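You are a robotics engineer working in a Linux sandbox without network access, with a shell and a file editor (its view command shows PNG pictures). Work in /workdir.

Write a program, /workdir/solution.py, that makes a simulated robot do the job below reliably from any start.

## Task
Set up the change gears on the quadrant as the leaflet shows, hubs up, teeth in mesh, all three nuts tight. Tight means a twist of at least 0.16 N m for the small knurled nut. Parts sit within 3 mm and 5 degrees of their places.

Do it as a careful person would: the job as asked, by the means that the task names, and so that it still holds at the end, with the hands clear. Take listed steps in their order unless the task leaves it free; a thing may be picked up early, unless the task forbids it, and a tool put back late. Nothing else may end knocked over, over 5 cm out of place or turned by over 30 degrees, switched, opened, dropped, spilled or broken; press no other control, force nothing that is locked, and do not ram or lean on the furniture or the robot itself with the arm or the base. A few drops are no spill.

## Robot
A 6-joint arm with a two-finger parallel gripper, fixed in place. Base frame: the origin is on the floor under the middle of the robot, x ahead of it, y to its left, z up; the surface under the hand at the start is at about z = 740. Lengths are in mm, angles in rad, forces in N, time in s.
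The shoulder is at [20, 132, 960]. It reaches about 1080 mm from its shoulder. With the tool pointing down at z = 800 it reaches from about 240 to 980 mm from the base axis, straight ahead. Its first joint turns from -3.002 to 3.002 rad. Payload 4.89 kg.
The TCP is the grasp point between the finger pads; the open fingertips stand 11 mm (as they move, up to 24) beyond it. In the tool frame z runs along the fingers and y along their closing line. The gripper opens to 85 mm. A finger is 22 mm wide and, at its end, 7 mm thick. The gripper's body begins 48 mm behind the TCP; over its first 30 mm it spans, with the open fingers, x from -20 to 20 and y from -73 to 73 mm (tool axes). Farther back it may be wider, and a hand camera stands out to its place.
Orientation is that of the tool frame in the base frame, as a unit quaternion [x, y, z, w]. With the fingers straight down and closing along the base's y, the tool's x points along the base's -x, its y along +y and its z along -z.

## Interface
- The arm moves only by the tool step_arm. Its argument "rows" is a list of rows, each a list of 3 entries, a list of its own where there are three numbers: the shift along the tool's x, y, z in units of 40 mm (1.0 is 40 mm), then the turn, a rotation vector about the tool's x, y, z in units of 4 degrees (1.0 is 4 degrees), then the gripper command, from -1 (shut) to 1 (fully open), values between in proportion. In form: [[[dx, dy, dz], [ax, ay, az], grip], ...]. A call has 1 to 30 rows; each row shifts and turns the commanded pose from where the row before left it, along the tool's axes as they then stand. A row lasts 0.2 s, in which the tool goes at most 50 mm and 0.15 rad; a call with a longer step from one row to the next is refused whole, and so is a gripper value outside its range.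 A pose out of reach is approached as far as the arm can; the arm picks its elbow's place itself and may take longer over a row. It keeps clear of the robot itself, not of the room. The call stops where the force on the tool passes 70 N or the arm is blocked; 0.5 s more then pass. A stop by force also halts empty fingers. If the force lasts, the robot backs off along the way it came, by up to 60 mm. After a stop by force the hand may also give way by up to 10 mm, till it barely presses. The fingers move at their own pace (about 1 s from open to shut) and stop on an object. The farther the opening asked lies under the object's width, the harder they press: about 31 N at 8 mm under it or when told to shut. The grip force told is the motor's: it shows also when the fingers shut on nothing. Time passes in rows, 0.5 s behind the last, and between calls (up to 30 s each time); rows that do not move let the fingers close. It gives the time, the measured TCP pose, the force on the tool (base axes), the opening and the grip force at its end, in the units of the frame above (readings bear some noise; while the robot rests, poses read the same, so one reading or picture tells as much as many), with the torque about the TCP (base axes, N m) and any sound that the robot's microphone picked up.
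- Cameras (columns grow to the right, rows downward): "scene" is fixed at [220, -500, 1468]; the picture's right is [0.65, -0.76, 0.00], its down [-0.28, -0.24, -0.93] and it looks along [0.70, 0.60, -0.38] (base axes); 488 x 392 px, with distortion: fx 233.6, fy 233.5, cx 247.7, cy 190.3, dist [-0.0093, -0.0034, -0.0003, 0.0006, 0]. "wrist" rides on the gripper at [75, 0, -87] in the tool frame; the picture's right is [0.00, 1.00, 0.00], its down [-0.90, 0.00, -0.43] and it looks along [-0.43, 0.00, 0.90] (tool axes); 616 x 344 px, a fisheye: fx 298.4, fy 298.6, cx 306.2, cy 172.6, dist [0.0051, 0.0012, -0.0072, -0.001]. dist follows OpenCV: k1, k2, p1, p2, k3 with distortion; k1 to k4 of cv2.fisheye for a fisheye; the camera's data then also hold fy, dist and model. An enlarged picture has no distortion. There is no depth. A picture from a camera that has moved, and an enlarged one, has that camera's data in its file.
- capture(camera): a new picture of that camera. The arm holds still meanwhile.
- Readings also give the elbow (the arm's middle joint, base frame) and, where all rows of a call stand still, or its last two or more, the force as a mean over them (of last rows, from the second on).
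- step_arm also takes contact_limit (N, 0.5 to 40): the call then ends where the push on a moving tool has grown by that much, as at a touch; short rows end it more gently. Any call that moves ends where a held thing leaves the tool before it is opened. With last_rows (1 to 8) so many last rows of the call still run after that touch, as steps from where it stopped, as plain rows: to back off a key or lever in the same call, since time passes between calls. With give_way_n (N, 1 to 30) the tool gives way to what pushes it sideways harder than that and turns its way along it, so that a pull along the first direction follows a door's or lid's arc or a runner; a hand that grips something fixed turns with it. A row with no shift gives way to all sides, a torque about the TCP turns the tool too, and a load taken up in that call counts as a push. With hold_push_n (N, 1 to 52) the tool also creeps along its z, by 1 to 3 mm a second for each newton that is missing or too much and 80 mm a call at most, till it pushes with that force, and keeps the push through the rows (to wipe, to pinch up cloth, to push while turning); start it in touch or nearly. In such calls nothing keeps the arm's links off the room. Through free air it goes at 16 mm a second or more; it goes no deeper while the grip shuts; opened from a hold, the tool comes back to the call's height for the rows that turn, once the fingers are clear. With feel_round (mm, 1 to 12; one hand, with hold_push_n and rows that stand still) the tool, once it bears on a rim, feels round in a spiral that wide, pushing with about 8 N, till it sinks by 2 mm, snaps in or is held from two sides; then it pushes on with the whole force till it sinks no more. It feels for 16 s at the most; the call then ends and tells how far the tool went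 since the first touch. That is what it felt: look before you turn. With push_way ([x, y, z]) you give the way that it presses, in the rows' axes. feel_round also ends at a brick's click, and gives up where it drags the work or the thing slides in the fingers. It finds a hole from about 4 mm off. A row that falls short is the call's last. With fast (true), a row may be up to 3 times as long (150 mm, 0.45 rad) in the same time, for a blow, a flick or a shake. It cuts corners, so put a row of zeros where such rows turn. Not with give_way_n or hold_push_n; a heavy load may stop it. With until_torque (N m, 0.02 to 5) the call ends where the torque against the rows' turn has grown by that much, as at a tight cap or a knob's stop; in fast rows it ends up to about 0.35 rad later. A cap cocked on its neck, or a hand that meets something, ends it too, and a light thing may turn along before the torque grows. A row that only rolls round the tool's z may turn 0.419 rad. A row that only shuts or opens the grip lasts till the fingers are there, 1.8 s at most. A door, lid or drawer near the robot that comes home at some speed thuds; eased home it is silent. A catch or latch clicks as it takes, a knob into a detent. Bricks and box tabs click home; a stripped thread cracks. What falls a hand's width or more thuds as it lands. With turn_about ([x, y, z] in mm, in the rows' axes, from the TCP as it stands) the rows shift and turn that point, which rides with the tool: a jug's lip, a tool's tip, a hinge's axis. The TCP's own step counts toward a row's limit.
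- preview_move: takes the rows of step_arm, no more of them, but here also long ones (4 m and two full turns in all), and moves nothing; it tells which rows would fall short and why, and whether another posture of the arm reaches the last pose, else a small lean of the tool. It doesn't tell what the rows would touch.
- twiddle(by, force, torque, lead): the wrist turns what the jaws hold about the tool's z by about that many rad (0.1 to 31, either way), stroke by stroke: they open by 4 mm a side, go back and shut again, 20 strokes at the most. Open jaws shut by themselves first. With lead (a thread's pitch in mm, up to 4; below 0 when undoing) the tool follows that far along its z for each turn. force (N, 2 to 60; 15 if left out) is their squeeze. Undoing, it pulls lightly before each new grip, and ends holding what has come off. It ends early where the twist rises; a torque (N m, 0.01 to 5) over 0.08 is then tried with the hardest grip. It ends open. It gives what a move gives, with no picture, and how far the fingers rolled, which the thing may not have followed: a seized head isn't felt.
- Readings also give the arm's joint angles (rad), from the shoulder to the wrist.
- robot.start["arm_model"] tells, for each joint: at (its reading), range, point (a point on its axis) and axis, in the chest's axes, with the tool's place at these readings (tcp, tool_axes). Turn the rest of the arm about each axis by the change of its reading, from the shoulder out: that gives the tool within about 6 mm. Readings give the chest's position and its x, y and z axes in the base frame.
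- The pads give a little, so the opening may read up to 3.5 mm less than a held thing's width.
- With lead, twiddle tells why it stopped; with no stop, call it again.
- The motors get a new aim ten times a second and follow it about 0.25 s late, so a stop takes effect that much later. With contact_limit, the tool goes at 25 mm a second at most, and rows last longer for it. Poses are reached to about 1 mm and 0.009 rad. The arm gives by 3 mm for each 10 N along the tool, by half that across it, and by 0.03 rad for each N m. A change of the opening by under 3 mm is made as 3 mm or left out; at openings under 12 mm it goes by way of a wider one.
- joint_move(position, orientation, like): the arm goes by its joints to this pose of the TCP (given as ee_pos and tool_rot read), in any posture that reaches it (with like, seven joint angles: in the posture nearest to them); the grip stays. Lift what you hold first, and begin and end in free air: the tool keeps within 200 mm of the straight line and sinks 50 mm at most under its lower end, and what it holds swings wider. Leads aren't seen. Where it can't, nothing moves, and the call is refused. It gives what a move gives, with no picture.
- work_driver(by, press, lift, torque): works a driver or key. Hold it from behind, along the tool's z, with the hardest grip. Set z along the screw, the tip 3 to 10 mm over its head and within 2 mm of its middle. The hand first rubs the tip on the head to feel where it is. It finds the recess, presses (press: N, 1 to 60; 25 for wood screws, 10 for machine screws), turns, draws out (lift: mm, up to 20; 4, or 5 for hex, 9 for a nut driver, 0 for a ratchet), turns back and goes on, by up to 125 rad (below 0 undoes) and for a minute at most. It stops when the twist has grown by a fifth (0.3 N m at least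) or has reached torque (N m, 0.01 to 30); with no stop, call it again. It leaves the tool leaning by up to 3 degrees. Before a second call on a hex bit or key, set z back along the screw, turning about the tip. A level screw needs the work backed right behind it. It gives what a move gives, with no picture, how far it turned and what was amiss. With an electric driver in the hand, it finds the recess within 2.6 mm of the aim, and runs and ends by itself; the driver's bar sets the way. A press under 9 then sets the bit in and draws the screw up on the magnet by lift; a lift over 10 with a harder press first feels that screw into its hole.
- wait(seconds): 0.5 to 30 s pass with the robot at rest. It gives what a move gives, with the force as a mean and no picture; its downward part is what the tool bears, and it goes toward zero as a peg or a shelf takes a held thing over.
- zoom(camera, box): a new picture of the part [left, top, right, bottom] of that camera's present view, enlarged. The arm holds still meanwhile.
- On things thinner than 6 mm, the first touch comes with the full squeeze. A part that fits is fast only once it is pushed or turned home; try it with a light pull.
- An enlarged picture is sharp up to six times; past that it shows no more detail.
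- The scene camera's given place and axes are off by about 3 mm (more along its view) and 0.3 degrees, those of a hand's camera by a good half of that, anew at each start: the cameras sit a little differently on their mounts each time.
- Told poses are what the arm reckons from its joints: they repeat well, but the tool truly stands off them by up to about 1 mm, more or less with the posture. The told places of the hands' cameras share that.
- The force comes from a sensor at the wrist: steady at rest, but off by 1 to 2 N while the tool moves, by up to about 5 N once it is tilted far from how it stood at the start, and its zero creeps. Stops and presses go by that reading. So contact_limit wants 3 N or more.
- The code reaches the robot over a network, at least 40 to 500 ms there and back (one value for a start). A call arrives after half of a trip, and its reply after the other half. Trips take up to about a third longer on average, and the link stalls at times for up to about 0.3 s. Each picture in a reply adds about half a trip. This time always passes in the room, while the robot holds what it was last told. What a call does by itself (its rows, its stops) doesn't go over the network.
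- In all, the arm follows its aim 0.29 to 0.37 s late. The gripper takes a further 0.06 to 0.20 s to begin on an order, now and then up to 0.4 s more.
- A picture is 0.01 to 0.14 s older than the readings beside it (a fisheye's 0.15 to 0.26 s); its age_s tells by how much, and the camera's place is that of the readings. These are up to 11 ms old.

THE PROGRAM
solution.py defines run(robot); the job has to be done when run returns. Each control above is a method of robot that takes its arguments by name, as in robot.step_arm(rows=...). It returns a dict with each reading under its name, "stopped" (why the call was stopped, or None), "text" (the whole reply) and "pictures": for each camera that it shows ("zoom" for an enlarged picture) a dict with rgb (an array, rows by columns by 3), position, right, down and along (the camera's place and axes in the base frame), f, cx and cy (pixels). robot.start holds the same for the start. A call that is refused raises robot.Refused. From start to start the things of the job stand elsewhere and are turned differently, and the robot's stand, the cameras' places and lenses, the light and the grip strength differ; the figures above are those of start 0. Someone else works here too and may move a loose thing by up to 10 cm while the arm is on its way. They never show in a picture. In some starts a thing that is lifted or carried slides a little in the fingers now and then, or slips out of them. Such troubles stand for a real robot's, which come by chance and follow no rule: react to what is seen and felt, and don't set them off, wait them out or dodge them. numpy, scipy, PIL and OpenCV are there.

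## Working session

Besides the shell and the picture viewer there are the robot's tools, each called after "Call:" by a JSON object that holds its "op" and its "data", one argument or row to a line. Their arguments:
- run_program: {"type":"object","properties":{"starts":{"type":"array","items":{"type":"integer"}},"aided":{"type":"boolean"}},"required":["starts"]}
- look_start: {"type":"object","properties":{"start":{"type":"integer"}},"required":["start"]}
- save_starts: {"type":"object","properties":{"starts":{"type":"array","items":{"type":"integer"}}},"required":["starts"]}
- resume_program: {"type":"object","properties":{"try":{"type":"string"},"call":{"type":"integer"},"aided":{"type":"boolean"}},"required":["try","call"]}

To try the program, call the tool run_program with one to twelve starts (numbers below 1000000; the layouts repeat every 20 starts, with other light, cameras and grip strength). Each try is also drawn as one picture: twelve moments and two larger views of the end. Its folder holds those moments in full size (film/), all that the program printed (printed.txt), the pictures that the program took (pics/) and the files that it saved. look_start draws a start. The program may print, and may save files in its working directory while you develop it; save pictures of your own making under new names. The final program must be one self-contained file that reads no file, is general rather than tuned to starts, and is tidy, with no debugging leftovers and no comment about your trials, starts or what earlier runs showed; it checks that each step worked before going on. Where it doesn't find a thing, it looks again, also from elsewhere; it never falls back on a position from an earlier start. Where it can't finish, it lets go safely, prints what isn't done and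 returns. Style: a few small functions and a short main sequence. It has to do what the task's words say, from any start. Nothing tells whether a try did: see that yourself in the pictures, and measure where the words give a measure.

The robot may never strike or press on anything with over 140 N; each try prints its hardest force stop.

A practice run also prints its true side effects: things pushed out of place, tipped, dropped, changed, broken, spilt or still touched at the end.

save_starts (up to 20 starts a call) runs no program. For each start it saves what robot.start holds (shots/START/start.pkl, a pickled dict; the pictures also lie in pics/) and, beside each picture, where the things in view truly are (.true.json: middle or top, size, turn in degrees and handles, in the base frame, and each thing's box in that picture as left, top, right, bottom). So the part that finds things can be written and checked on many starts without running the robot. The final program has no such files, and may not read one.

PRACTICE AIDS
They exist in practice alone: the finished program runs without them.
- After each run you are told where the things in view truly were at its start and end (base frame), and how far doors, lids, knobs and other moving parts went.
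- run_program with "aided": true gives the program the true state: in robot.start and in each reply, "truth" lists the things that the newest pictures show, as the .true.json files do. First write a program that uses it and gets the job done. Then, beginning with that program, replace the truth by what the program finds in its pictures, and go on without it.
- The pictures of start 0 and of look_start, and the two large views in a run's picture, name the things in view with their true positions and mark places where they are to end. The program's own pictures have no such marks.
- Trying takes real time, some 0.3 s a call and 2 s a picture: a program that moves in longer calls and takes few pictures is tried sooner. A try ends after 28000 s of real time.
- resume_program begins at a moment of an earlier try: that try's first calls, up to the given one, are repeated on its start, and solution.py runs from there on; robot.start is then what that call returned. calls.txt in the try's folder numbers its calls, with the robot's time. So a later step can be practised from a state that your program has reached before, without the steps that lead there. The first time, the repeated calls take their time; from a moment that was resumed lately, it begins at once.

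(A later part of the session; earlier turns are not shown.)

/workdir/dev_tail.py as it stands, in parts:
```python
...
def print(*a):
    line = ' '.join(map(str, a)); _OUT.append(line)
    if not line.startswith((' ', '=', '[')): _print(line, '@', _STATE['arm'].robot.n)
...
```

```bash
cd /workdir; cat src/c_arm.py src/d_find.py
```

```text
# ---------------------------------------------------------------- arm

BASE = np.array([60.0, 0.0, 960.0])    # where the first two joint axes cross
FLIP = frame(turn=(0, np.pi, 0))
TIPS = 23.4                            # fingertips beyond the TCP while they hold a part


class Trouble(Exception):
    """A step did not work."""


def tool(position, yaw, lean=0.0):
    """Fingers down, the camera behind them as seen along yaw; lean tips the fingers forward."""
    return upright(position, yaw) @ frame(turn=(0, -lean, 0)) @ FLIP


def heading(pose):
    return np.arctan2(-pose[0, 1], pose[1, 1])


def raised(pose, height):
    return frame((0, 0, height)) @ pose


def bearing(point):
    """The first joint's angle with the wrist over this point."""
    x, y = point[:2] - BASE[:2]
    return np.arctan2(y, x) - np.arcsin(133 / max(np.hypot(x, y), 134))


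def reachable(pose):
    wrist = apply(pose, (0, 0, -242))
    side = apply(upright((0, 0, 0), bearing(wrist)), (0, 1, 0))
    link = np.cross(pose[:3, 2], side)
    stretch = norm(wrist - BASE - 133 * side - 100 * link / norm(link))
    return 250 < stretch < 806 and abs(wrap(heading(pose) - bearing(wrist))) < 165 * DEG


def between(start, end, step):
    """Evenly spaced poses after start, up to end."""
    shift, turn = (end - start)[:3, 3], turn_of(inv(start) @ end)
    count = int(max(norm(shift) / step, norm(turn) / min(0.14, 0.01 * step)) + 1)
    return [frame(shift * k / count) @ start @ frame(turn=turn * k / count) for k in range(1, count + 1)]


class Arm:
    """Moves the tool between poses; aim is the commanded pose, pose the measured one."""

    def __init__(self, robot):
        self.robot, self.grip, self.mount = robot, 1.0, np.zeros(6)
        self.aim = self.note(robot.start)
        self.lens = robot.start["pictures"]["wrist"]
        camera = np.transpose([self.lens[name] for name in ("right", "down", "along", "position")])
        self.eye = inv(self.pose) @ np.vstack([camera, (0, 0, 0, 1)])
        self.anchor()

    def note(self, reply):
        self.reply, self.width = reply, reply["gripper_width"]
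        self.pose = frame(reply["ee_pos"], Rotation.from_quat(reply["tool_rot"]).as_rotvec())
        return self.pose

    def move(self, *poses, step=40.0, **options):
        """Goes through the poses, step mm a row; tells whether it got to the last one."""
        way = [self.aim] + [pose for a, b in zip((self.aim, *poses), poses) for pose in between(a, b, step)]
        way += [] if options else way[-1:] * 2
        for first in range(0, len(way) - 1, 30):
            part = way[first:first + 31]
            self.send([inv(a) @ b for a, b in zip(part, part[1:])], **options)
            self.aim = part[-1]
            if self.reply["stopped"]:    # the commanded pose stays on the way, as far as the tool got
                fine = [pose for a, b in zip(part, part[1:]) for pose in between(a, b, step / 10)]
                self.aim = min(fine, key=lambda pose: norm((pose - self.pose) * (30, 30, 30, 1)))
                return False
        return norm((self.pose - self.aim)[:3, 3]) < 6

    def send(self, changes, **options):
        rows = [[(change[:3, 3] / 40).tolist(), (turn_of(change) / (4 * DEG)).tolist(), self.grip] for change in changes]
        self.note(self.robot.step_arm(rows=rows, **options))

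    def anchor(self):
        """In free air: commands the aim outright, after calls that leave the commanded pose unknown."""
        with suppress(self.robot.Refused):
            self.note(self.robot.joint_move(position=self.aim[:3, 3].tolist(), like=self.reply["joint angles"],
                                            orientation=Rotation.from_matrix(self.aim[:3, :3]).as_quat().tolist()))

    def open(self, width):
        self.grip = width / 42.5 - 1
        self.send([np.eye(4)] * 2)

    def travel(self, goal, floor, step=40.0):
        """Goes to the goal with the TCP no lower than floor on the way, never across the wrist's stop."""
        start, end = (raised(pose, max(0, floor - pose[2, 3])) for pose in (self.aim, goal))
        yaws = [bearing(pose[:3, 3]) + wrap(heading(pose) - bearing(pose[:3, 3])) for pose in (start, end)]
        way = [start, end, goal]
        if abs(yaws[1] - yaws[0]) > 2.5:
            way.insert(1, tool((start + end)[:3, 3] / 2, np.mean(yaws)))
        if not self.move(*way, step=step):
            raise Trouble("the arm was stopped on its way")

    def look(self, point, radius):
        """An enlarged picture of a ball about the point."""
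        local = apply(inv(self.pose @ self.eye), point)
        middle, half = project(self.lens, local), self.lens["f"] * radius / norm(local)
        size = np.tile(self.lens["rgb"].shape[1::-1], 2)
        box = np.clip(np.r_[middle - half, middle + half], 0, size).round().astype(int)
        return self.view(self.robot.zoom(camera="wrist", box=box.tolist())["pictures"]["zoom"])

    def view(self, picture):
        return View(picture, self.pose @ self.eye, self.mount)


# ---------------------------------------------------------------- finding things

Thing = namedtuple("Thing", "model pose score", defaults=[1.0])
PARTS = [BROWN, BLACK, STEEL, BRONZE, SLEEVE, NUT]
BENCH_Z = 740.0
FLAT = (1.5, 1.5, 0.25, 0.002, 0.002, 0.05)    # how far a search may be off for a thing that lies flat


class Bench:
    """What is known of the quadrant and the parts."""

    def __init__(self, quadrant):
        self.quadrant, self.loose, self.ghosts, self.fitted, self.tried = quadrant, [], [], {}, set()
        self.z, self.front = quadrant[2, 3], yaw_of(quadrant) + np.pi / 2
        self.clear_z = self.z + 135    # at this height the empty hand passes over the studs

    def stud(self, index, height):
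        return apply(self.quadrant, (*STUDS[index][:2], height))

    def things(self):
        return [Thing(QUADRANT, self.quadrant), *self.fitted.values(), *self.loose]

    def forget(self, thing):
        self.loose = [other for other in self.loose if not same(other, thing)]


def same(a, b):
    return a.model is b.model and norm((a.pose - b.pose)[:2, 3]) < 15


def watch(arm, point, distance, radius, yaw, floor, slant=18 * DEG):
    """Opens the hand, takes the camera to the point and looks; where the arm is short, more obliquely."""
    arm.grip = 1.0
    for lean in np.arange(0, 50, 5) * DEG:
        pose = tool(point, yaw if lean < 12 * DEG else bearing(point), lean)
        pose = pose @ frame(distance * np.array([np.sin(slant), 0, -np.cos(slant)]) - arm.eye[:3, 3])
        if reachable(pose) and reachable(raised(pose, max(0, floor - pose[2, 3]))):
            arm.travel(pose, floor)
            return arm.look(point, radius)
    raise Trouble("a place is too far away to look at")


def touch(arm, point, width, span):
    """Feels with the fingertips, width mm apart, for a top within span mm over or under the point; gives its z."""
    pose = tool(point + (0, 0, TIPS), bearing(point))
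    arm.open(width)
    arm.travel(raised(pose, span), pose[2, 3] + 60)
    arm.move(raised(pose, -span), step=1, contact_limit=3)
    felt, height = arm.reply["stopped"], arm.pose[2, 3] - TIPS
    arm.move(raised(pose, 60))
    if not felt:
        raise Trouble("a stud was not felt")
    return height


def find_quadrant(arm):
    """Finds the quadrant, and from several views of it how the camera really sits on the hand."""
    for azimuth in np.array([-15, 25, -50, 60, -85]) * DEG:
        arm.travel(tool(apply(upright(BASE, azimuth), (500, 0, 140)), azimuth, 8 * DEG), BENCH_Z + 300)
        view = arm.view(arm.robot.capture(camera="wrist")["pictures"]["wrist"])
        plane = upright((*apply(view.camera(), (0, 0, 480))[:2], BENCH_Z))
        score, pose = search(view, QUADRANT, plane, 380, 0.4, np.arange(0, 360, 4) * DEG)[0]
        if score < QUADRANT.least:
            continue
        middle = apply(pose, (0, -8, 35))
        views = [watch(arm, middle, 250, 112, bearing(middle), BENCH_Z + 170)]
        yaws = yaw_of(pose) + np.add.outer([0, 180], np.arange(-5, 6)).ravel() * DEG
        score, pose = search(views[0], QUADRANT, upright(pose[:3, 3]), 20, 1.2, yaws)[0]
        if score < 0.45:
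            continue
        views = [watch(arm, apply(pose, (x, y, tip - 25)), 175, 55, bearing(middle) + turn * DEG, BENCH_Z + 130,
                       slant * DEG)
                 for turn, slant in ((-110, 18), (0, 28), (110, 18)) for x, y, _, tip in STUDS]
        share, pose = fit(views, QUADRANT, pose, (3, 3, 3, 0.002, 0.002, 0.02), 7, calibrate=True)
        if share > 0.35:
            pose = raised(pose, touch(arm, apply(pose, (0, 0, STUDS[1][3])), 3, 8) - STUDS[1][3] - pose[2, 3])
            return fit(views, QUADRANT, pose, (2, 2, 0.1, 0.002, 0.002, 0.01), 3, calibrate=True)[1]
    raise Trouble("the quadrant was not found")


def gap(things, points):
    """The least distance in plan between the points and whatever stands about as high or higher."""
    gaps = [99.0]
    for thing in things:
        x, y, z = np.atleast_2d(apply(inv(thing.pose), points)).T
        gaps += [np.where(z < top + 4, np.hypot(x - a, y - b) - radius, 99).min()
                 for a, b, radius, _, top in thing.model.solids]
        if thing.model is QUADRANT:
            gaps.append(np.where(z < 28, np.maximum(abs(x) - 105, abs(y + 8) - 42), 99).min())
    return min(gaps)


def scan(arm, bench, point):
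    """Looks at the bench round the point and notes anew which parts lie there."""
    plane = upright((*point[:2], bench.z), bench.front)
    view = watch(arm, plane[:3, 3], 400, 175, bench.front, bench.clear_z + 60, 16 * DEG)
    found = [old for old in bench.loose if abs(apply(inv(plane), old.pose[:3, 3])).max() > 125]
    found += [Thing(model, pose, score - model.least) for model in PARTS
              for score, pose in search(view, model, plane, 135, 2.0) if score > model.least]
    bench.loose = []
    for thing in sorted(found, key=lambda thing: (not thing.model.order, -thing.score)):
        if gap(bench.things(), thing.pose[:3, 3]) > 8 and not any(same(thing, ghost) for ghost in bench.ghosts):
            bench.loose.append(thing)


def survey(arm, bench, wanted):
    """Scans the bench from the quadrant outwards until all the wanted parts are known."""
    for x, y in [(x, y) for x in (-120, 120, -360, 360, -600, 600) for y in (-125, 115)]:
        names = [thing.model.name for thing in bench.loose]
        if all(names.count(model.name) >= sum(other is model for other in wanted) for model in wanted):
            return
        with suppress(Trouble):
            scan(arm, bench, apply(bench.quadrant, (x, y, 0)))


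def inspect(arm, bench, model, guesses, reach, distance):
    """The part that stands within reach mm of one of the guessed poses, or None.

    It must show at one place from two sides, which a printed picture does not.
    """
    views = []
    for swing, slant in np.array([(70, 20), (0, 0), (-70, 20), (140, 20)]) * DEG:
        middle = np.mean(guesses, 0)[:3, 3] + (0, 0, 20)
        view = watch(arm, middle, distance, radius_of(model) + 20, bench.front + swing, bench.clear_z, slant)
        score, pose = max((search(view, model, guess, reach, 3)[0] for guess in guesses), key=lambda peak: peak[0])
        if score > model.least:
            views, guesses, reach = views + [view], [pose], 4
        if len(views) == 2:
            pose = fit(views, model, pose, FLAT, 2)[1]
            return Thing(model, pose if model.key is None else find_key(arm, bench, model, pose, views))
        if score < model.least / 2:
            return None


def find_key(arm, bench, model, pose, views):
    """The pose turned so that its x axis points at the key; looks straight down until that is clear."""
    turns = np.linspace(0, 2 * np.pi, model.order or 120, endpoint=False)
    for swing in (-90 * DEG, 110 * DEG, None):
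        scores = sum(key_scores(view, model, fit([view], model, pose, FLAT)[1], turns) for view in views)
        best = turns[scores.argmax()]
        if swing is None or scores.max() > 0.7 + scores[abs(wrap(turns - best)) > 30 * DEG].max():
            return pose @ upright((0, 0, 0), best)
        views.append(watch(arm, apply(pose, (0, 0, 20)), 260, radius_of(model) + 10, bench.front + swing, bench.clear_z, 0))


def locate(arm, bench, model):
    """A loose part of this kind as it lies now; searches the bench again if it is not where it was."""
    for _ in range(8):
        survey(arm, bench, [model])
        known = [thing for thing in bench.loose if thing.model is model]
        if not known:
            break
        thing = max(known, key=lambda thing: thing.score)
        found = inspect(arm, bench, model, [thing.pose], 12, 360)
        if found:
            bench.forget(thing)
            return found
        bench.ghosts.append(thing)
        scan(arm, bench, thing.pose[:3, 3])
    bench.ghosts = []
    raise Trouble(f"the {model.name} was not found")
```

```bash
cd /workdir; cat src/e_hand.py src/f_main.py
```

```text
# ---------------------------------------------------------------- handling

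PLAY = 14    # how much wider than a part the fingers open


def hand_points(pose, width):
    """Corners of the fingers, their links, the gripper's body and the camera."""
    corners = [(11, width / 2, TIPS), (11, width / 2 + 7, TIPS), (0, width / 2 + 7, TIPS),
               (13, width / 2 + 20, TIPS - 25), (0, width / 2 + 20, TIPS - 25),
               (15, width / 2 + 32, TIPS - 45), (0, width / 2 + 32, TIPS - 45), (20, 70, -45)]
    points = [(x * a, y * b, z) for x, y, z in corners for a in (-1, 1) for b in (-1, 1)]
    return apply(pose, points + [(x, y, -65) for x in (60, 85, 110) for y in (-40, -20, 0, 20, 40)])


def grip_pose(thing, yaw, lean):
    """The tool's pose that has the part between the pads, the lowest corner of the fingers at grip height."""
    pose = tool(apply(thing.pose, (0, 0, thing.model.grip[1])), yaw, lean)
    back = min(6, 20 * lean)
    return raised(pose, (11 - back) * np.sin(lean)) @ frame((-back, 0, -TIPS))


def awkwardness(bench, model, pose):
    """Grows as the hand at this pose has less room or the wrist is farther round."""
    if not (reachable(pose) and reachable(raised(pose, 60))):
        return np.inf
    room = gap(bench.things(), hand_points(pose, model.grip[0] + PLAY))
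    return max(0, 10 - room) + wrap(heading(pose) - bearing(pose[:3, 3])) ** 2


def choose_grip(bench, thing, goal):
    """The best upright grip, also for the goal pose if that is set; a leaning one where none will do."""
    options = []
    for yaw in bench.front + np.arange(-120, 121, 5) * DEG:
        pose = grip_pose(thing, yaw, 0)
        cost = awkwardness(bench, thing.model, pose)
        if goal is not None:
            cost += awkwardness(bench, thing.model, goal @ inv(thing.pose) @ pose)
        options.append((cost, yaw, 0))
    for yaw in bearing(thing.pose[:3, 3]) + np.arange(-40, 41, 10) * DEG:
        options += [(30 + 10 * lean + awkwardness(bench, thing.model, grip_pose(thing, yaw, lean)), yaw, lean)
                    for lean in np.arange(6, 46, 3) * DEG]
    if thing.model is SLEEVE:    # the key stays between the pads
        options = [(cost + 60 * max(0, abs(np.sin(yaw - yaw_of(thing.pose))) - 0.4), yaw, lean)
                   for cost, yaw, lean in options]
    cost, yaw, lean = min(options)
    if cost == np.inf:
        raise Trouble(f"the {thing.model.name} is out of reach")
    return grip_pose(thing, yaw, lean)


def holds(arm, model):
    return arm.grip == -1 and abs(arm.width - model.grip[0] + 1) < 4


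def pick(arm, bench, thing, grip):
    """Takes the part up, after a last look that it is still there; gives its pose in the hand."""
    model = thing.model
    arm.open(model.grip[0] + PLAY)
    arm.travel(raised(grip, 45), 0)
    view = arm.look(apply(thing.pose, (0, 0, 15)), radius_of(model) + 15)
    score, pose = search(view, model, thing.pose, 4, 3, [0.0])[0]
    if score < 0.7 * model.least:
        raise Trouble(f"the {model.name} has been moved")
    pose = fit([view], model, pose, FLAT)[1]
    grip = frame((*(pose - thing.pose)[:2, 3], 0)) @ grip
    if not arm.move(grip, step=5, contact_limit=6):
        raise Trouble("the fingers met something")
    arm.open(0)
    if not holds(arm, model):
        raise Trouble(f"the grip missed the {model.name}")
    return inv(arm.pose) @ pose


def carry(arm, bench, held, goal):
    """Brings the held part to the goal pose: low over the bench, rising only to pass over the quadrant."""
    start = arm.aim @ held
    line = np.linspace(start[:3, 3], goal[:3, 3], 100) * (1, 1, 0)
    near = [gap(bench.things()[:1], point) < 65 for point in line]
    low, high = (bench.z + height - (arm.aim @ held - arm.aim)[2, 3] for height in (35, 99))
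    if any(near) and not near[0]:
        arm.travel(frame(line[near.index(True)] - line[0]) @ raised(arm.aim, low - arm.aim[2, 3]), low, 20)
    arm.travel(goal @ inv(held), high if any(near) else low, 20)


def in_hand(arm, model, held):
    """Measures how the part sits between the fingers."""
    guess = arm.pose @ held
    view = arm.look(apply(guess, (0, 0, model.solids[0][4] / 2)), max(radius_of(model) + 8, 30))
    pose = search(view, model, guess, 6, 4, np.arange(-2, 3) * DEG if model.order else None)[0][1]
    share, pose = fit([view], model, pose, (2, 2, 2, 0.03, 0.03, 0.03))
    if share < 0.45 or not holds(arm, model):
        raise Trouble(f"the {model.name} does not sit well in the hand")
    return inv(arm.pose) @ pose


def let_go(arm, width):
    arm.open(width)
    arm.move(raised(arm.aim, 50), step=15)
    arm.anchor()


def set_down(arm, bench, model, held):
    """Puts the held part on a free place of the bench within easy reach."""
    def cost(pose):
        room = gap(bench.things(), pose[:3, 3]) - radius_of(model)
        far = norm(pose[:2, 3] - BASE[:2])
        return 50 * max(0, 30 - room) + 50 * max(0, abs(far - 600) - 170) + norm((pose - now)[:3, 3])

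    now = arm.pose @ held
    spot = min((upright(apply(bench.quadrant, (x, y, 0)), yaw_of(now))
                for x in range(-300, 301, 25) for y in range(-200, 1, 25)), key=cost)
    carry(arm, bench, held, raised(spot, 35))
    arm.move(raised(spot, -8) @ inv(held), step=2, contact_limit=5)
    let_go(arm, model.grip[0] + PLAY)
    bench.loose.append(Thing(model, spot))


# ---------------------------------------------------------------- the job

# key: the fitted part whose key this one follows; mate: the gear it meshes with
Step = namedtuple("Step", "name model stud seat key mate", defaults=[None, None])
STEPS = [Step("sleeve", SLEEVE, 1, 24),
         Step("steel gear", STEEL, 0, 28),
         Step("black gear", BLACK, 1, 28, key="sleeve", mate="steel gear"),
         Step("bronze gear", BRONZE, 1, 50, key="black gear"),
         Step("brown gear", BROWN, 2, 50, mate="bronze gear"),
         Step("first nut", NUT, 0, 50.5),
         Step("second nut", NUT, 1, 72.5),
         Step("third nut", NUT, 2, 72.5)]
THREAD, PITCH, TORQUE = 14.5, 1.25, 0.25


def meshing_yaw(model, position, mate, near):
    """The yaw closest to near at which the gear's teeth fall between those of its mate."""
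    x, y = position[:2] - mate.pose[:2, 3]
    line = np.arctan2(y, x)
    yaw = line + np.pi + (np.pi - mate.model.order * (yaw_of(mate.pose) - line)) / model.order
    return near + wrap(yaw - near, 2 * np.pi / model.order)


def seat_of(bench, step, held=None):
    """The pose in which the part goes on its stud: by the key, or else as suits the hand that holds it."""
    place = bench.stud(step.stud, step.seat)
    if step.key:
        return upright(place, yaw_of(bench.fitted[step.key].pose))
    if held is not None:
        return min((upright(place, yaw * DEG) for yaw in range(0, 360, 5)),
                   key=lambda pose: awkwardness(bench, step.model, pose @ inv(held)))


def lower(arm, held, approach, way, home):
    """Lowers the held part through the approach and then the way, until its underside is below z = home.

    On the approach it makes up for what the arm misses sideways; where it catches on a rim, it feels round.
    """
    trim = np.eye(4)
    for pose in approach:
        if not arm.move(trim @ pose @ inv(held), step=3, contact_limit=8):
            break
        trim[:2, 3] += 0.4 * (pose - arm.pose @ held)[:2, 3]
    for feel in (False, True, False, True, False):
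        if arm.width < 10:
            break
        if feel:
            arm.send([np.eye(4)] * 3, hold_push_n=8, feel_round=4)
            arm.aim = arm.pose
            trim[:2, 3] = (arm.pose @ held - way[-1])[:2, 3]
        else:
            all(arm.move(trim @ pose @ inv(held), step=2, contact_limit=8) for pose in way)
        if (arm.pose @ held)[2, 3] < home:
            return
    raise Trouble("it did not go down its stud")


def put_on(arm, bench, step, held):
    """Takes the held part to its stud and lowers it: a nut onto the thread, the others to their seats."""
    seat = meshed = seat_of(bench, step, held)
    tip = STUDS[step.stud][3] - step.seat
    carry(arm, bench, held, raised(seat, tip + 12))
    held = in_hand(arm, step.model, held)
    if step.mate:
        meshed = upright(seat[:3, 3], meshing_yaw(step.model, seat[:3, 3], bench.fitted[step.mate], yaw_of(seat)))
    if step.model is NUT:
        lower(arm, held, [raised(seat, tip + rise) for rise in (8, 5, 3)], [raised(seat, tip - 9)], seat[2, 3] + tip - 3)
    else:
        lower(arm, held, [raised(seat, tip - drop) for drop in (-3, 4, 8, 11)],
              [raised(seat, FACE + 5), raised(meshed, FACE + 2), raised(meshed, -4)], seat[2, 3] + 4)


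def attempt(arm, bench, step, thing):
    """One go at bringing a part to its stud; if that fails, a part still in the hand is put back on the bench."""
    held = None
    try:
        grip = choose_grip(bench, thing, seat_of(bench, step))
        held = pick(arm, bench, thing, grip)
        if tilt_of(grip @ FLIP) > 3 * DEG:
            raise Trouble("it lies far off and is first brought nearer")
        put_on(arm, bench, step, held)
        let_go(arm, step.model.grip[0] + 10)
    except Trouble as trouble:
        print(f"{step.name}: {trouble}")
        if held is not None and holds(arm, step.model):
            set_down(arm, bench, step.model, held)
        else:
            let_go(arm, step.model.grip[0] + PLAY)
            scan(arm, bench, arm.pose[:3, 3])


def on_stud(arm, bench, step):
    """The step's part if it shows on its stud, at whatever height; else None."""
    heights = np.arange(step.seat, STUDS[step.stud][3], 3)
    return inspect(arm, bench, step.model, [upright(bench.stud(step.stud, z)) for z in heights], 1.5, 210)


def fit_part(arm, bench, step):
    """Fits the sleeve or a gear; tells whether it is seen on its seat."""
    thing = on_stud(arm, bench, step) if step.name in bench.tried else None
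    for other in STEPS:
        if step.name in bench.tried and other.name in (step.key, step.mate):
            bench.fitted[other.name] = on_stud(arm, bench, other) or bench.fitted[other.name]
    bench.tried.add(step.name)
    if not (thing and thing.pose[2, 3] < bench.z + step.seat + 4):
        attempt(arm, bench, step, thing or locate(arm, bench, step.model))
        thing = on_stud(arm, bench, step)
    if thing and thing.pose[2, 3] < bench.z + step.seat + 4:
        bench.fitted[step.name] = thing
        return True


def nut_rise(arm, bench, step):
    """How far over its seat the nut is felt; -12 where there is none."""
    top = bench.stud(step.stud, step.seat + 12)
    return touch(arm, top, 14, 18) - top[2]


def tighten(arm, bench, step):
    """Turns the nut down, centring the hand anew every few strokes; tells whether the twist rose."""
    place = bench.stud(step.stud, step.seat + 4 + TIPS)
    arm.open(38)
    arm.travel(tool(place, bench.front), place[2] + 30, 10)
    for _ in range(10):
        stopped = arm.note(arm.robot.twiddle(by=7.8, force=15, torque=TORQUE, lead=PITCH)) is not None and arm.reply["stopped"]
        arm.aim = arm.pose
        if stopped:
            break
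        arm.move(tool(place, heading(arm.pose)), step=5)
    let_go(arm, 38)
    return "twist" in str(stopped)


def fit_nut(arm, bench, step):
    """Fits a nut; tells whether it is tight and felt on its seat."""
    if step.name not in bench.tried or nut_rise(arm, bench, step) < -6:
        bench.tried.add(step.name)
        attempt(arm, bench, step, locate(arm, bench, NUT))
        if nut_rise(arm, bench, step) < -6:
            return False
    if tighten(arm, bench, step) and abs(nut_rise(arm, bench, step)) < 2:
        bench.fitted[step.name] = Thing(NUT, upright(bench.stud(step.stud, step.seat)))
        return True


def do_step(arm, bench, step):
    for _ in range(6):
        try:
            if (fit_nut if step.model is NUT else fit_part)(arm, bench, step):
                return
        except (Trouble, arm.robot.Refused) as trouble:
            print(f"{step.name}: {trouble}")
    raise Trouble(f"the {step.name} could not be fitted")


def run(robot):
    arm = Arm(robot)
    bench = Bench(find_quadrant(arm))
    survey(arm, bench, [step.model for step in STEPS])
    for step in STEPS:
        do_step(arm, bench, step)
    watch(arm, bench.stud(1, 40), 330, 130, bench.front, bench.clear_z)
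```

```bash
cd /workdir; ls runs/014_start61; cat runs/014_start61/out.txt | cut -c1-330; cat runs/014_start61/printed.txt
```

```text
calls.txt
film
film.png
log.pkl
out.txt
pics
printed.txt
solution.py
state_39.pkl
 [1] t1.0 joint_move {} p[525.3, 225.3, 1099.9] F[0.0, 0.0, 0.1] M[0.0, 0.01, 0.0] w85.2 g0.1 
  search quadrant [0.56, 0.31, 0.28] [ 704. -342.  740.]
  search quadrant [0.84] [ 705. -340.  740.]
  fit#0 quadrant 0.46 [ 706.86 -339.48  738.34] yaw -135.0 tilt 0.1 [ 0.53  0.41  1.87 -2.61  3.52  1.77]
 [26] t64.9 step_arm {'contact_limit': 3} p[707.5, -339.1, 850.4] F[0.4, 0.2, 1.1] M[-0.01, 0.06, 0.01] w3.6 g0.2 stopped in row 10: TOUCH
  fit#1 quadrant 0.46 [ 706.86 -339.47  739.99] yaw -135.0 tilt 0.1 [ 0.51  1.11  0.38 -2.68  3.65  1.81]
===== sleeve call 39
  search sleeve [0.86, 0.14] [ 821. -408.  740.]
  search sleeve [0.87] [ 821. -409.  740.]
  fit#8 sleeve 0.73 [ 820.48 -408.37  741.03] yaw -45.0 tilt 0.0 
  fit#9 sleeve 0.68 [ 820.61 -408.17  741.01] yaw -45.0 tilt 0.0 
  fit#10 sleeve 0.77 [ 820.51 -408.46  740.96] yaw -45.0 tilt 0.0 
   key 3.0 2 1.23 0.54 []
  search sleeve [0.8] [ 820. -408.  741.]
  fit#11 sleeve 0.85 [ 820.39 -408.13  740.93] yaw 3.0 tilt 0.0 
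 [47] t131.3 step_arm {'contact_limit': 6} p[821.0, -407.8, 786.6] F[0.7, -0.1, 0.8] M[0.02, 0.11, 0.01] w32.1 g0.0 
 [48] t133.2 step_arm {} p[821.0, -407.9, 786.8] F[0.8, 0.0, 0.9] M[0.01, 0.1, 0.01] w18.0 g24.7 
 [49] t134.9 step_arm {} p[793.6, -391.8, 820.7] F[0.4, 0.3, -0.6] M[-0.02, 0.06, 0.0] w0.0 g18.7 stopped in row 5: the held thing left the tool; the commanded pose is now the measured one
sleeve: the arm was stopped on its way
 [52] t140.2 joint_move {} p[793.3, -391.7, 870.7] F[0.2, -0.3, 0.3] M[0.05, 0.03, 0.0] w32.1 g0.2 
sleeve: the sleeve was not found
Traceback (most recent call last):
  File "solution.py", line 875, in locate
    try: return _locate(arm, bench, model)
                ~~~~~~~^^^^^^^^^^^^^^^^^^^
  File "solution.py", line 554, in locate
    raise Trouble(f"the {model.name} was not found")
<run_path>.Trouble: the sleeve was not found

During handling of the above exception, another exception occurred:

Traceback (most recent call last):
  File "solution.py", line 908, in run
    try: _run(_Spy(robot)); print('DONE')
         ~~~~^^^^^^^^^^^^^
  File "solution.py", line 834, in run
    do_step(arm, bench, step)
    ~~~~~~~^^^^^^^^^^^^^^^^^^
  File "solution.py", line 862, in do_step
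    return _attempt(arm, bench, step)
  File "solution.py", line 822, in do_step
    if (fit_nut if step.model is NUT else fit_part)(arm, bench, step):
       ~~~~~~~~~~~~~~~~~~~~~~~~~~~~~~~~~~~~~~~~~~~~^^^^^^^^^^^^^^^^^^
  File "solution.py", line 779, in fit_part
    attempt(arm, bench, step, thing or locate(arm, bench, step.model))
                                       ~~~~~~^^^^^^^^^^^^^^^^^^^^^^^^
  File "solution.py", line 879, in locate
    if _STATE['nf'] > 1: raise _Stop(str(e))
                         ^^^^^^^^^^^^^^^^^^^
<run_path>._Stop: the sleeve was not found

FAILED _Stop('the sleeve was not found')
cpu 133
sleeve: the arm was stopped on its way @ 49
sleeve: the sleeve was not found @ 83
FAILED _Stop('the sleeve was not found') @ 110
cpu 133 @ 110
```

View /workdir/runs/014_start61/film.png

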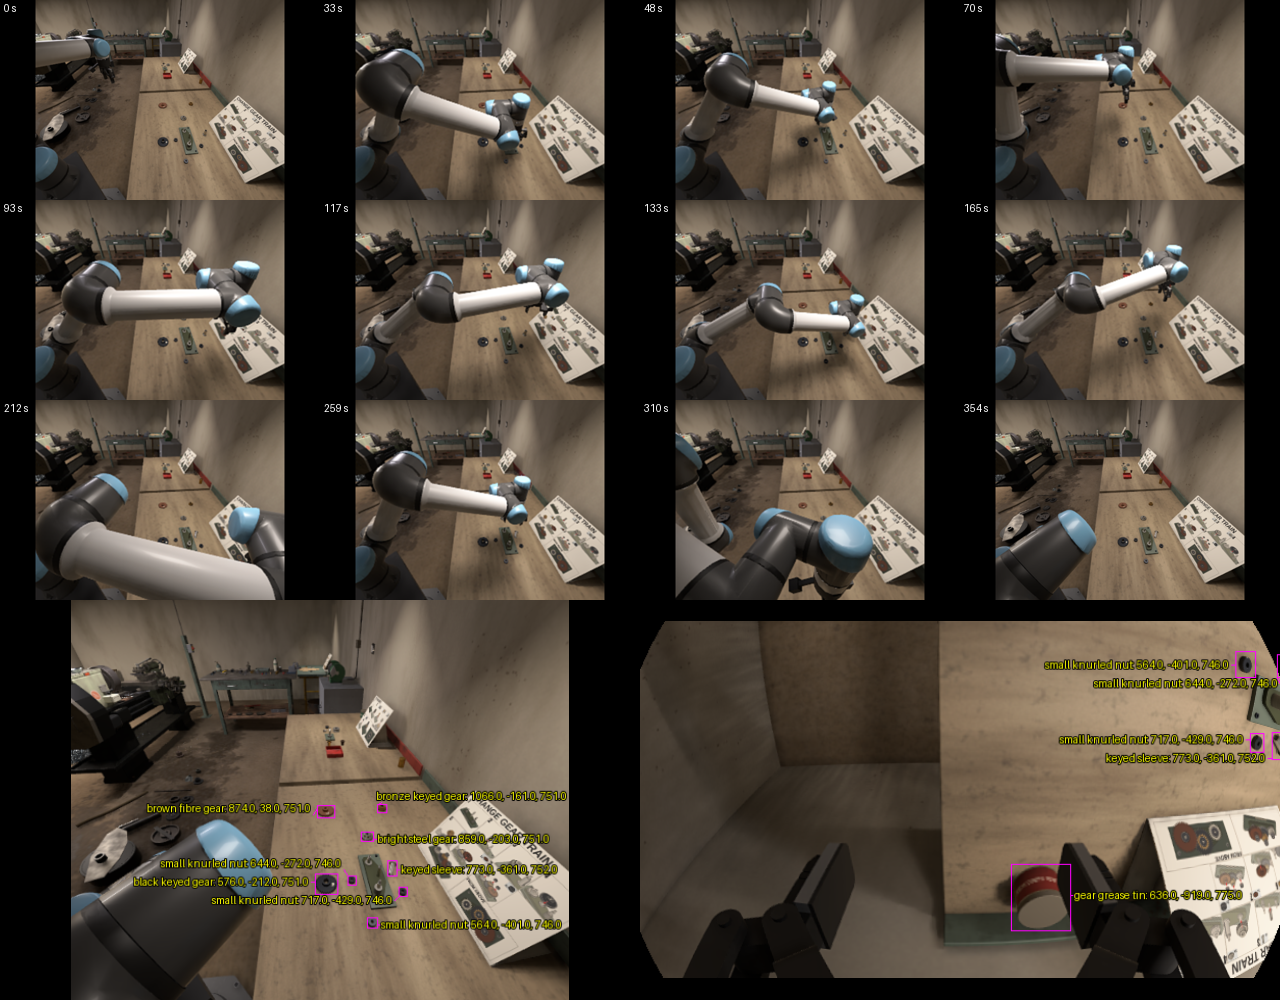

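```bash
cd /workdir; sed -n 40,60p runs/014_start61/calls.txt | cut -c1-260; ls runs/014_start61/pics | head -60; for s in 63 64 65 66 67; do echo == $s; grep -E "key|nut rise|in hand|twist|left the tool|: " runs/014_start$s/out.txt | grep -v "step_arm\|twiddle\|joint_move" | cut -c1-200; done
```

```text
40 117.1 s step_arm
41 117.5 s zoom
42 121.3 s step_arm
43 121.7 s zoom
44 124.7 s step_arm
45 127.7 s step_arm
46 128.1 s zoom
47 131.3 s step_arm
48 133.2 s step_arm
49 134.9 s step_arm
50 136.9 s step_arm
51 139.1 s step_arm
52 140.2 s joint_move
53 142.9 s step_arm
54 143.2 s zoom
55 150.6 s step_arm
56 150.9 s zoom
57 153.4 s step_arm
58 153.8 s zoom
59 157.9 s step_arm
60 158.3 s zoom
000_scene.json
000_scene.png
000_wrist.json
000_wrist.png
003_wrist.json
003_wrist.png
006_zoom.json
006_zoom.png
009_zoom.json
009_zoom.png
011_zoom.json
011_zoom.png
014_zoom.json
014_zoom.png
017_zoom.json
017_zoom.png
019_zoom.json
019_zoom.png
022_zoom.json
022_zoom.png
025_zoom.json
025_zoom.png
027_zoom.json
027_zoom.png
030_zoom.json
030_zoom.png
038_zoom.json
038_zoom.png
041_zoom.json
041_zoom.png
044_zoom.json
044_zoom.png
047_zoom.json
047_zoom.png
050_zoom.json
050_zoom.png
053_zoom.json
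053_zoom.png
056_zoom.json
056_zoom.png
058_zoom.json
058_zoom.png
062_zoom.json
062_zoom.png
072_zoom.json
072_zoom.png
075_zoom.json
075_zoom.png
077_zoom.json
077_zoom.png
079_zoom.json
079_zoom.png
082_zoom.json
082_zoom.png
084_zoom.json
084_zoom.png
087_zoom.json
087_zoom.png
089_zoom.json
089_zoom.png
== 63
   key 27.0 4 1.21 0.71 []
sleeve: it lies far off and is first brought nearer
   key 24.0 2 0.61 0.6 []
   in hand [ 0.47 -0.02 44.6 ] moved [ 0.37  1.21 -0.31] [ 0.07 -0.   -0.  ]
   key -18.0 3 2.49 1.12 []
   in hand [-0.19  0.08 35.75] moved [0.06 0.47 0.36] [-0.09  0.16 -0.02]
   key -80.8 2 1.93 0.24 []
   in hand [ 0.33  0.06 34.07] moved [ 0.59  0.24 -0.69] [ 0.02  0.21 -0.02]
   key -14.3 2 1.53 0.86 []
   key -54.6 2 1.32 0.29 []
   in hand [ 0.9   0.38 34.58] moved [ 0.56  0.14 -0.33] [-0.55  0.76 -0.48]
   key -15.0 2 1.98 0.57 []
   in hand [ 0.67  0.04 35.77] moved [ 0.49  0.5  -0.3 ] [-0.07  0.12  0.03]
   in hand [ 0.86  0.05 26.38] moved [ 0.21 -0.12 -0.23] [0.11 0.55 0.  ]
   nut rise 8.47
   nut rise 1.07
   in hand [ 1.24  0.08 24.99] moved [ 0.56 -0.07 -0.61] [-0.33  0.39  0.  ]
   nut rise 8.6
   nut rise 1.2
   in hand [-0.29  0.01 25.83] moved [ 0.44 -0.95 -0.34] [0.32 0.56 0.  ]
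   nut rise 8.64
   nut rise 1.04
== 64
   key -171.0 2 1.97 0.7 []
sleeve: the sleeve has been moved
   key -171.0 2 1.95 0.81 []
   in hand [ 0.36 -0.15 44.93] moved [0.06 0.53 0.22] [0.05 0.19 0.  ]
   key 156.0 3 1.74 1.06 []
   key 156.0 3 2.41 1.13 []
   in hand [-0.39 -0.08 35.22] moved [-0.45 -0.55  0.56] [0.17 0.04 0.06]
   key 102.0 2 1.99 0.21 []
   in hand [ 0.11 -0.05 33.41] moved [ 0.6   0.13 -0.7 ] [0.03 0.11 0.24]
   key 153.2 3 2.53 0.98 []
   key -50.3 2 1.99 0.21 []
   in hand [ 0.76  0.05 34.55] moved [ 0.35 -0.76 -0.25] [-0.08  0.88  0.15]
   key 152.7 2 2.0 0.68 []
   in hand [ 0.15 -0.05 34.25] moved [ 0.22 -0.43 -0.16] [-0.02  0.13  0.12]
   in hand [-0.34 -0.02 25.22] moved [ 0.13  0.26 -0.17] [-0.06  0.47 -0.  ]
   nut rise 8.72
   nut rise 1.02
   nut rise 1.02
   in hand [ 0.78 -0.06 25.86] moved [ 0.13  0.77 -0.1 ] [0.09 0.4  0.  ]
   nut rise 8.69
   nut rise 1.09
   nut rise 1.29
third nut: it lies far off and is first brought nearer
   nut rise -11.66
   nut rise -11.66
   in hand [ 0.04 -0.04 25.08] moved [ 0.24  0.3  -0.28] [0.24 0.54 0.  ]
   nut rise 8.64
   nut rise 1.04
   nut rise 1.04
== 65
   key 113.9 3 1.4 1.14 []
   in hand [-0.85  0.17 45.73] moved [ 0.13 -0.22 -0.35] [-0.13  0.01 -0.  ]
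   key 120.0 3 2.52 1.12 []
   in hand [-0.24  0.07 35.91] moved [-0.17 -0.02  0.39] [-0.14  0.07 -0.  ]
   key -9.8 2 1.93 0.26 []
   in hand [-0.72  0.03 34.03] moved [0.15 0.03 0.04] [ 0.02  0.13 -0.1 ]
   key 116.9 2 1.72 0.93 []
   key -71.1 2 1.27 0.54 []
bronze gear: the bronze gear has been moved
   key 116.9 2 1.67 0.97 []
   key -73.4 2 1.4 0.26 []
   in hand [-0.6  -0.04 35.3 ] moved [ 0.49 -0.04 -0.15] [-0.05  0.87  0.04]
   key 117.0 2 2.0 0.71 []
brown gear: it lies far off and is first brought nearer
   key 117.0 2 2.0 0.67 []
   in hand [-0.38  0.03 34.7 ] moved [ 0.1   0.22 -0.  ] [-0.08  0.34 -0.01]
   in hand [ 0.33  0.06 25.45] moved [ 0.18 -0.1  -0.05] [-0.05  0.44 -0.  ]
   nut rise 8.51
   nut rise 0.91
   in hand [-0.11  0.03 26.1 ] moved [-0.14  0.2   0.01] [-0.22  0.39  0.  ]
   nut rise 8.7
   nut rise 1.2
   in hand [-0.2   0.09 25.79] moved [-0.13 -0.27  0.11] [-0.26  0.5   0.  ]
   nut rise 8.77
   nut rise 1.17
== 66
   key 15.1 2 1.32 0.7 []
   in hand [ 0.89  0.04 44.52] moved [ 0.59 -0.73 -0.33] [-0.16 -0.03 -0.  ]
   key -6.0 3 2.46 1.2 []
   in hand [-0.66  0.01 35.19] moved [-0.09  0.25  0.13] [-0.07  0.09 -0.03]
   key -177.2 2 1.95 0.25 []
   in hand [ 0.96 -0.05 35.28] moved [ 0.37  0.18 -0.17] [-0.    0.06 -0.1 ]
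   key -8.7 2 1.73 0.87 []
   key -116.7 2 1.43 0.44 []
   in hand [ 0.16  0.07 34.51] moved [ 0.44 -0.42 -0.26] [-0.07  0.49 -0.03]
   key -9.1 2 1.99 0.61 []
   in hand [-0.21 -0.1  35.01] moved [ 0.   -0.11 -0.36] [-0.06  0.02 -0.04]
   in hand [ 0.03 -0.03 25.57] moved [ 0.32 -0.8  -0.1 ] [-0.04  0.23 -0.  ]
   nut rise 8.37
   nut rise 0.87
second nut: the nut has been moved
   nut rise -11.7
   nut rise -11.7
   in hand [ 1.04 -0.09 26.55] moved [ 0.37 -0.21  0.13] [0.33 0.32 0.  ]
   nut rise 8.5
   nut rise 1.0
   in hand [ 0.53 -0.06 24.83] moved [ 0.47  0.14 -0.57] [ 0.04  0.37 -0.  ]
   nut rise 8.31
   nut rise 1.01
== 67
   key 86.9 2 1.03 0.74 []
   in hand [-0.05 -0.09 45.18] moved [ 0.18 -0.09 -0.32] [-0.07 -0.05 -0.  ]
   key 108.0 3 1.29 1.03 []
   key 108.0 2 1.68 0.89 []
   in hand [ 0.19  0.05 35.24] moved [-0.2  -0.39  0.19] [-0.1   0.02  0.09]
   key -163.8 2 1.57 0.27 []
   in hand [ 0.2  -0.03 40.62] moved [-0.03 -0.14  5.21] [-0.15  0.7  -1.29]
   key 106.4 3 2.11 0.93 []
   key 124.7 2 1.26 0.56 []
   in hand [-0.24  0.01 34.78] moved [-0.02  0.13  0.14] [0.05 0.19 0.09]
   key 106.4 2 1.96 0.49 []
brown gear: it lies far off and is first brought nearer
   key 106.4 2 2.0 0.53 []
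   in hand [-0.83 -0.05 34.96] moved [ 0.1  -0.2   0.11] [-0.04  0.12 -0.08]
   in hand [ 0.24 -0.02 25.38] moved [ 0.46  0.18 -0.29] [-0.04  0.36 -0.  ]
   nut rise 8.13
   nut rise 0.83
   in hand [-0.04  0.01 25.94] moved [0.24 0.58 0.16] [-0.28  0.18  0.  ]
   nut rise 8.29
   nut rise 0.89
   in hand [ 0.68 -0.05 26.32] moved [ 0.49 -0.58 -0.32] [ 0.07  0.23 -0.  ]
   nut rise 8.45
   nut rise 0.95
```

```bash
cd /workdir; ls runs/014_start61/pics/*.png | tail -32 | tr '\n' ' '; cat devlib.py; cat mont.py; cat mkstate.py
```

```text
runs/014_start61/pics/053_zoom.png runs/014_start61/pics/056_zoom.png runs/014_start61/pics/058_zoom.png runs/014_start61/pics/062_zoom.png runs/014_start61/pics/072_zoom.png runs/014_start61/pics/075_zoom.png runs/014_start61/pics/077_zoom.png runs/014_start61/pics/079_zoom.png runs/014_start61/pics/082_zoom.png runs/014_start61/pics/084_zoom.png runs/014_start61/pics/087_zoom.png runs/014_start61/pics/089_zoom.png runs/014_start61/pics/092_zoom.png runs/014_start61/pics/094_zoom.png runs/014_start61/pics/097_zoom.png runs/014_start61/pics/099_zoom.png runs/014_start61/pics/102_zoom.png runs/014_start61/pics/106_zoom.png runs/014_start61/pics/108_zoom.png runs/014_start61/pics/111_zoom.png runs/014_start61/pics/113_zoom.png runs/014_start61/pics/115_zoom.png runs/014_start61/pics/118_zoom.png runs/014_start61/pics/120_zoom.png runs/014_start61/pics/123_zoom.png runs/014_start61/pics/125_zoom.png runs/014_start61/pics/128_zoom.png runs/014_start61/pics/130_zoom.png runs/014_start61/pics/133_zoom.png runs/014_start61/pics/135_zoom.png runs/014_start61/pics/139_zoom.png runs/014_start61/pics/141_zoom.png import glob,pickle,sys,time,os
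for f in sorted(glob.glob('/workdir/src/[a-z]_*.py')): exec(compile(open(f).read(),f,'exec'))
from mont import mont
np.set_printoptions(precision=2,suppress=True,linewidth=200)
def draw(view,model,pose,im=None,col=(0,255,0),up=1):
    if im is None:
        im=np.clip(255*(view.picture['rgb'][...,::-1]/255.)**0.7,0,255).astype(np.uint8).copy()
        if up>1: im=cv2.resize(im,None,fx=up,fy=up,interpolation=cv2.INTER_CUBIC)
    if model is None or pose is None: return im
    e=outline(model,inv(pose)[:3]@view.camera()[:,3])
    if model.key is not None: e=np.vstack([e,model.key])
    for a in (view.pixels(pose,e[:,:3])+.5)*up-.5:
        if np.abs(a).max()<5000: cv2.circle(im,tuple(int(v) for v in np.round(a*16)),14,col,-1,cv2.LINE_AA,4)
    return im
def ps(p): return f"{p[:3,3].round(2)} yaw {yaw_of(p)/DEG:.1f} tilt {tilt_of(p)/DEG:.1f}"
def load(run): return pickle.load(open(f'/workdir/runs/{run}/log.pkl','rb'))
def views(e,mount=None):
    m=e['mount'].copy() if mount is None else mount
    return [View(dict(p,rgb=cv2.imdecode(p['rgb'],1)),p['told'] if 'told' in p else np.vstack([np.transpose([p[n] for n in ('right','down','along','position')]),(0,0,0,1)]),m) for p in e['pics']]
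def model(name): return next(v for v in globals().values() if isinstance(v,Model) and v.name==name)
def drawfit(view,m,pose,w=0.3):
    im=draw(view,None,None)
    e=outline(m,inv(pose)[:3]@view.camera()[:,3]); px,ac,cl=probe(view,pose,e,w)
    for a,c in zip(view.pixels(pose,e[:,:3]),cl):
        if np.abs(a).max()<5000: cv2.circle(im,tuple(int(v) for v in np.round(a*16)),14,(0,255,0) if c else (0,0,255),-1,cv2.LINE_AA,4)
    return im
import sys, cv2, numpy as np
def mont(files, out, cols, scale=1.0, labels=None):
    ims=[cv2.imread(f) if isinstance(f,str) else f for f in files]
    ims=[cv2.resize(i,None,fx=scale,fy=scale,interpolation=cv2.INTER_AREA if scale<1 else cv2.INTER_CUBIC) for i in ims]
    h=max(i.shape[0] for i in ims); w=max(i.shape[1] for i in ims)
    rows=(len(ims)+cols-1)//cols
    M=np.zeros((rows*h,cols*w,3),np.uint8)
    for k,i in enumerate(ims):
        r,c=divmod(k,cols); M[r*h:r*h+i.shape[0],c*w:c*w+i.shape[1]]=i
        l=labels[k] if labels else (files[k].split('/')[-1] if isinstance(files[k],str) else str(k))
        cv2.putText(M,str(l),(c*w+3,r*h+14),0,0.5,(0,255,255),1)
    cv2.imwrite(out,M)
if __name__=='__main__':
    mont(sys.argv[4:],sys.argv[1],int(sys.argv[2]),float(sys.argv[3]))
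import sys,pickle,base64,zlib,numpy as np
run,n,first=sys.argv[1],sys.argv[2],sys.argv[3]
b,mount,eye,lens,aim,grip=pickle.load(open(f'runs/{run}/state_{n}.pkl','rb'))
lens['rgb']=lens['rgb'].shape
blob=base64.b64encode(zlib.compress(pickle.dumps((b,mount,eye,lens,aim,grip)))).decode()
open('state.py','w').write(f'''
def _resume(robot):
    import pickle,base64,zlib
    b,mount,eye,lens,aim,grip=pickle.loads(zlib.decompress(base64.b64decode("{blob}")))
    lens['rgb']=np.zeros(lens['rgb'],np.uint8)
    arm=Arm.__new__(Arm); arm.robot,arm.mount,arm.eye,arm.lens,arm.aim,arm.grip=robot,mount,eye,lens,aim,grip
    _STATE['arm']=arm
    arm.send([np.eye(4)]*2); print(list(arm.reply))
    M={{m.name:m for m in PARTS}}
    bench=Bench(b['quadrant']); bench.loose=[Thing(M[n],p,s) for n,p,s in b['loose']]; bench.fitted={{k:Thing(M[n],p) for k,(n,p) in b['fitted'].items()}}
    return arm,bench
def run(robot):
    arm,bench=_resume(robot)
    for step in STEPS[{first}]:
        do_step(arm,bench,step)
''')
```

```bash
cd /workdir; P=runs/014_start61/pics; python3 mont.py v/a.png 2 1.0 $P/062_zoom.png $P/072_zoom.png $P/075_zoom.png $P/077_zoom.png; python3 -c "
import cv2;print(cv2.imread('v/a.png').shape)"
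```

```text
(1232, 1232, 3)
```

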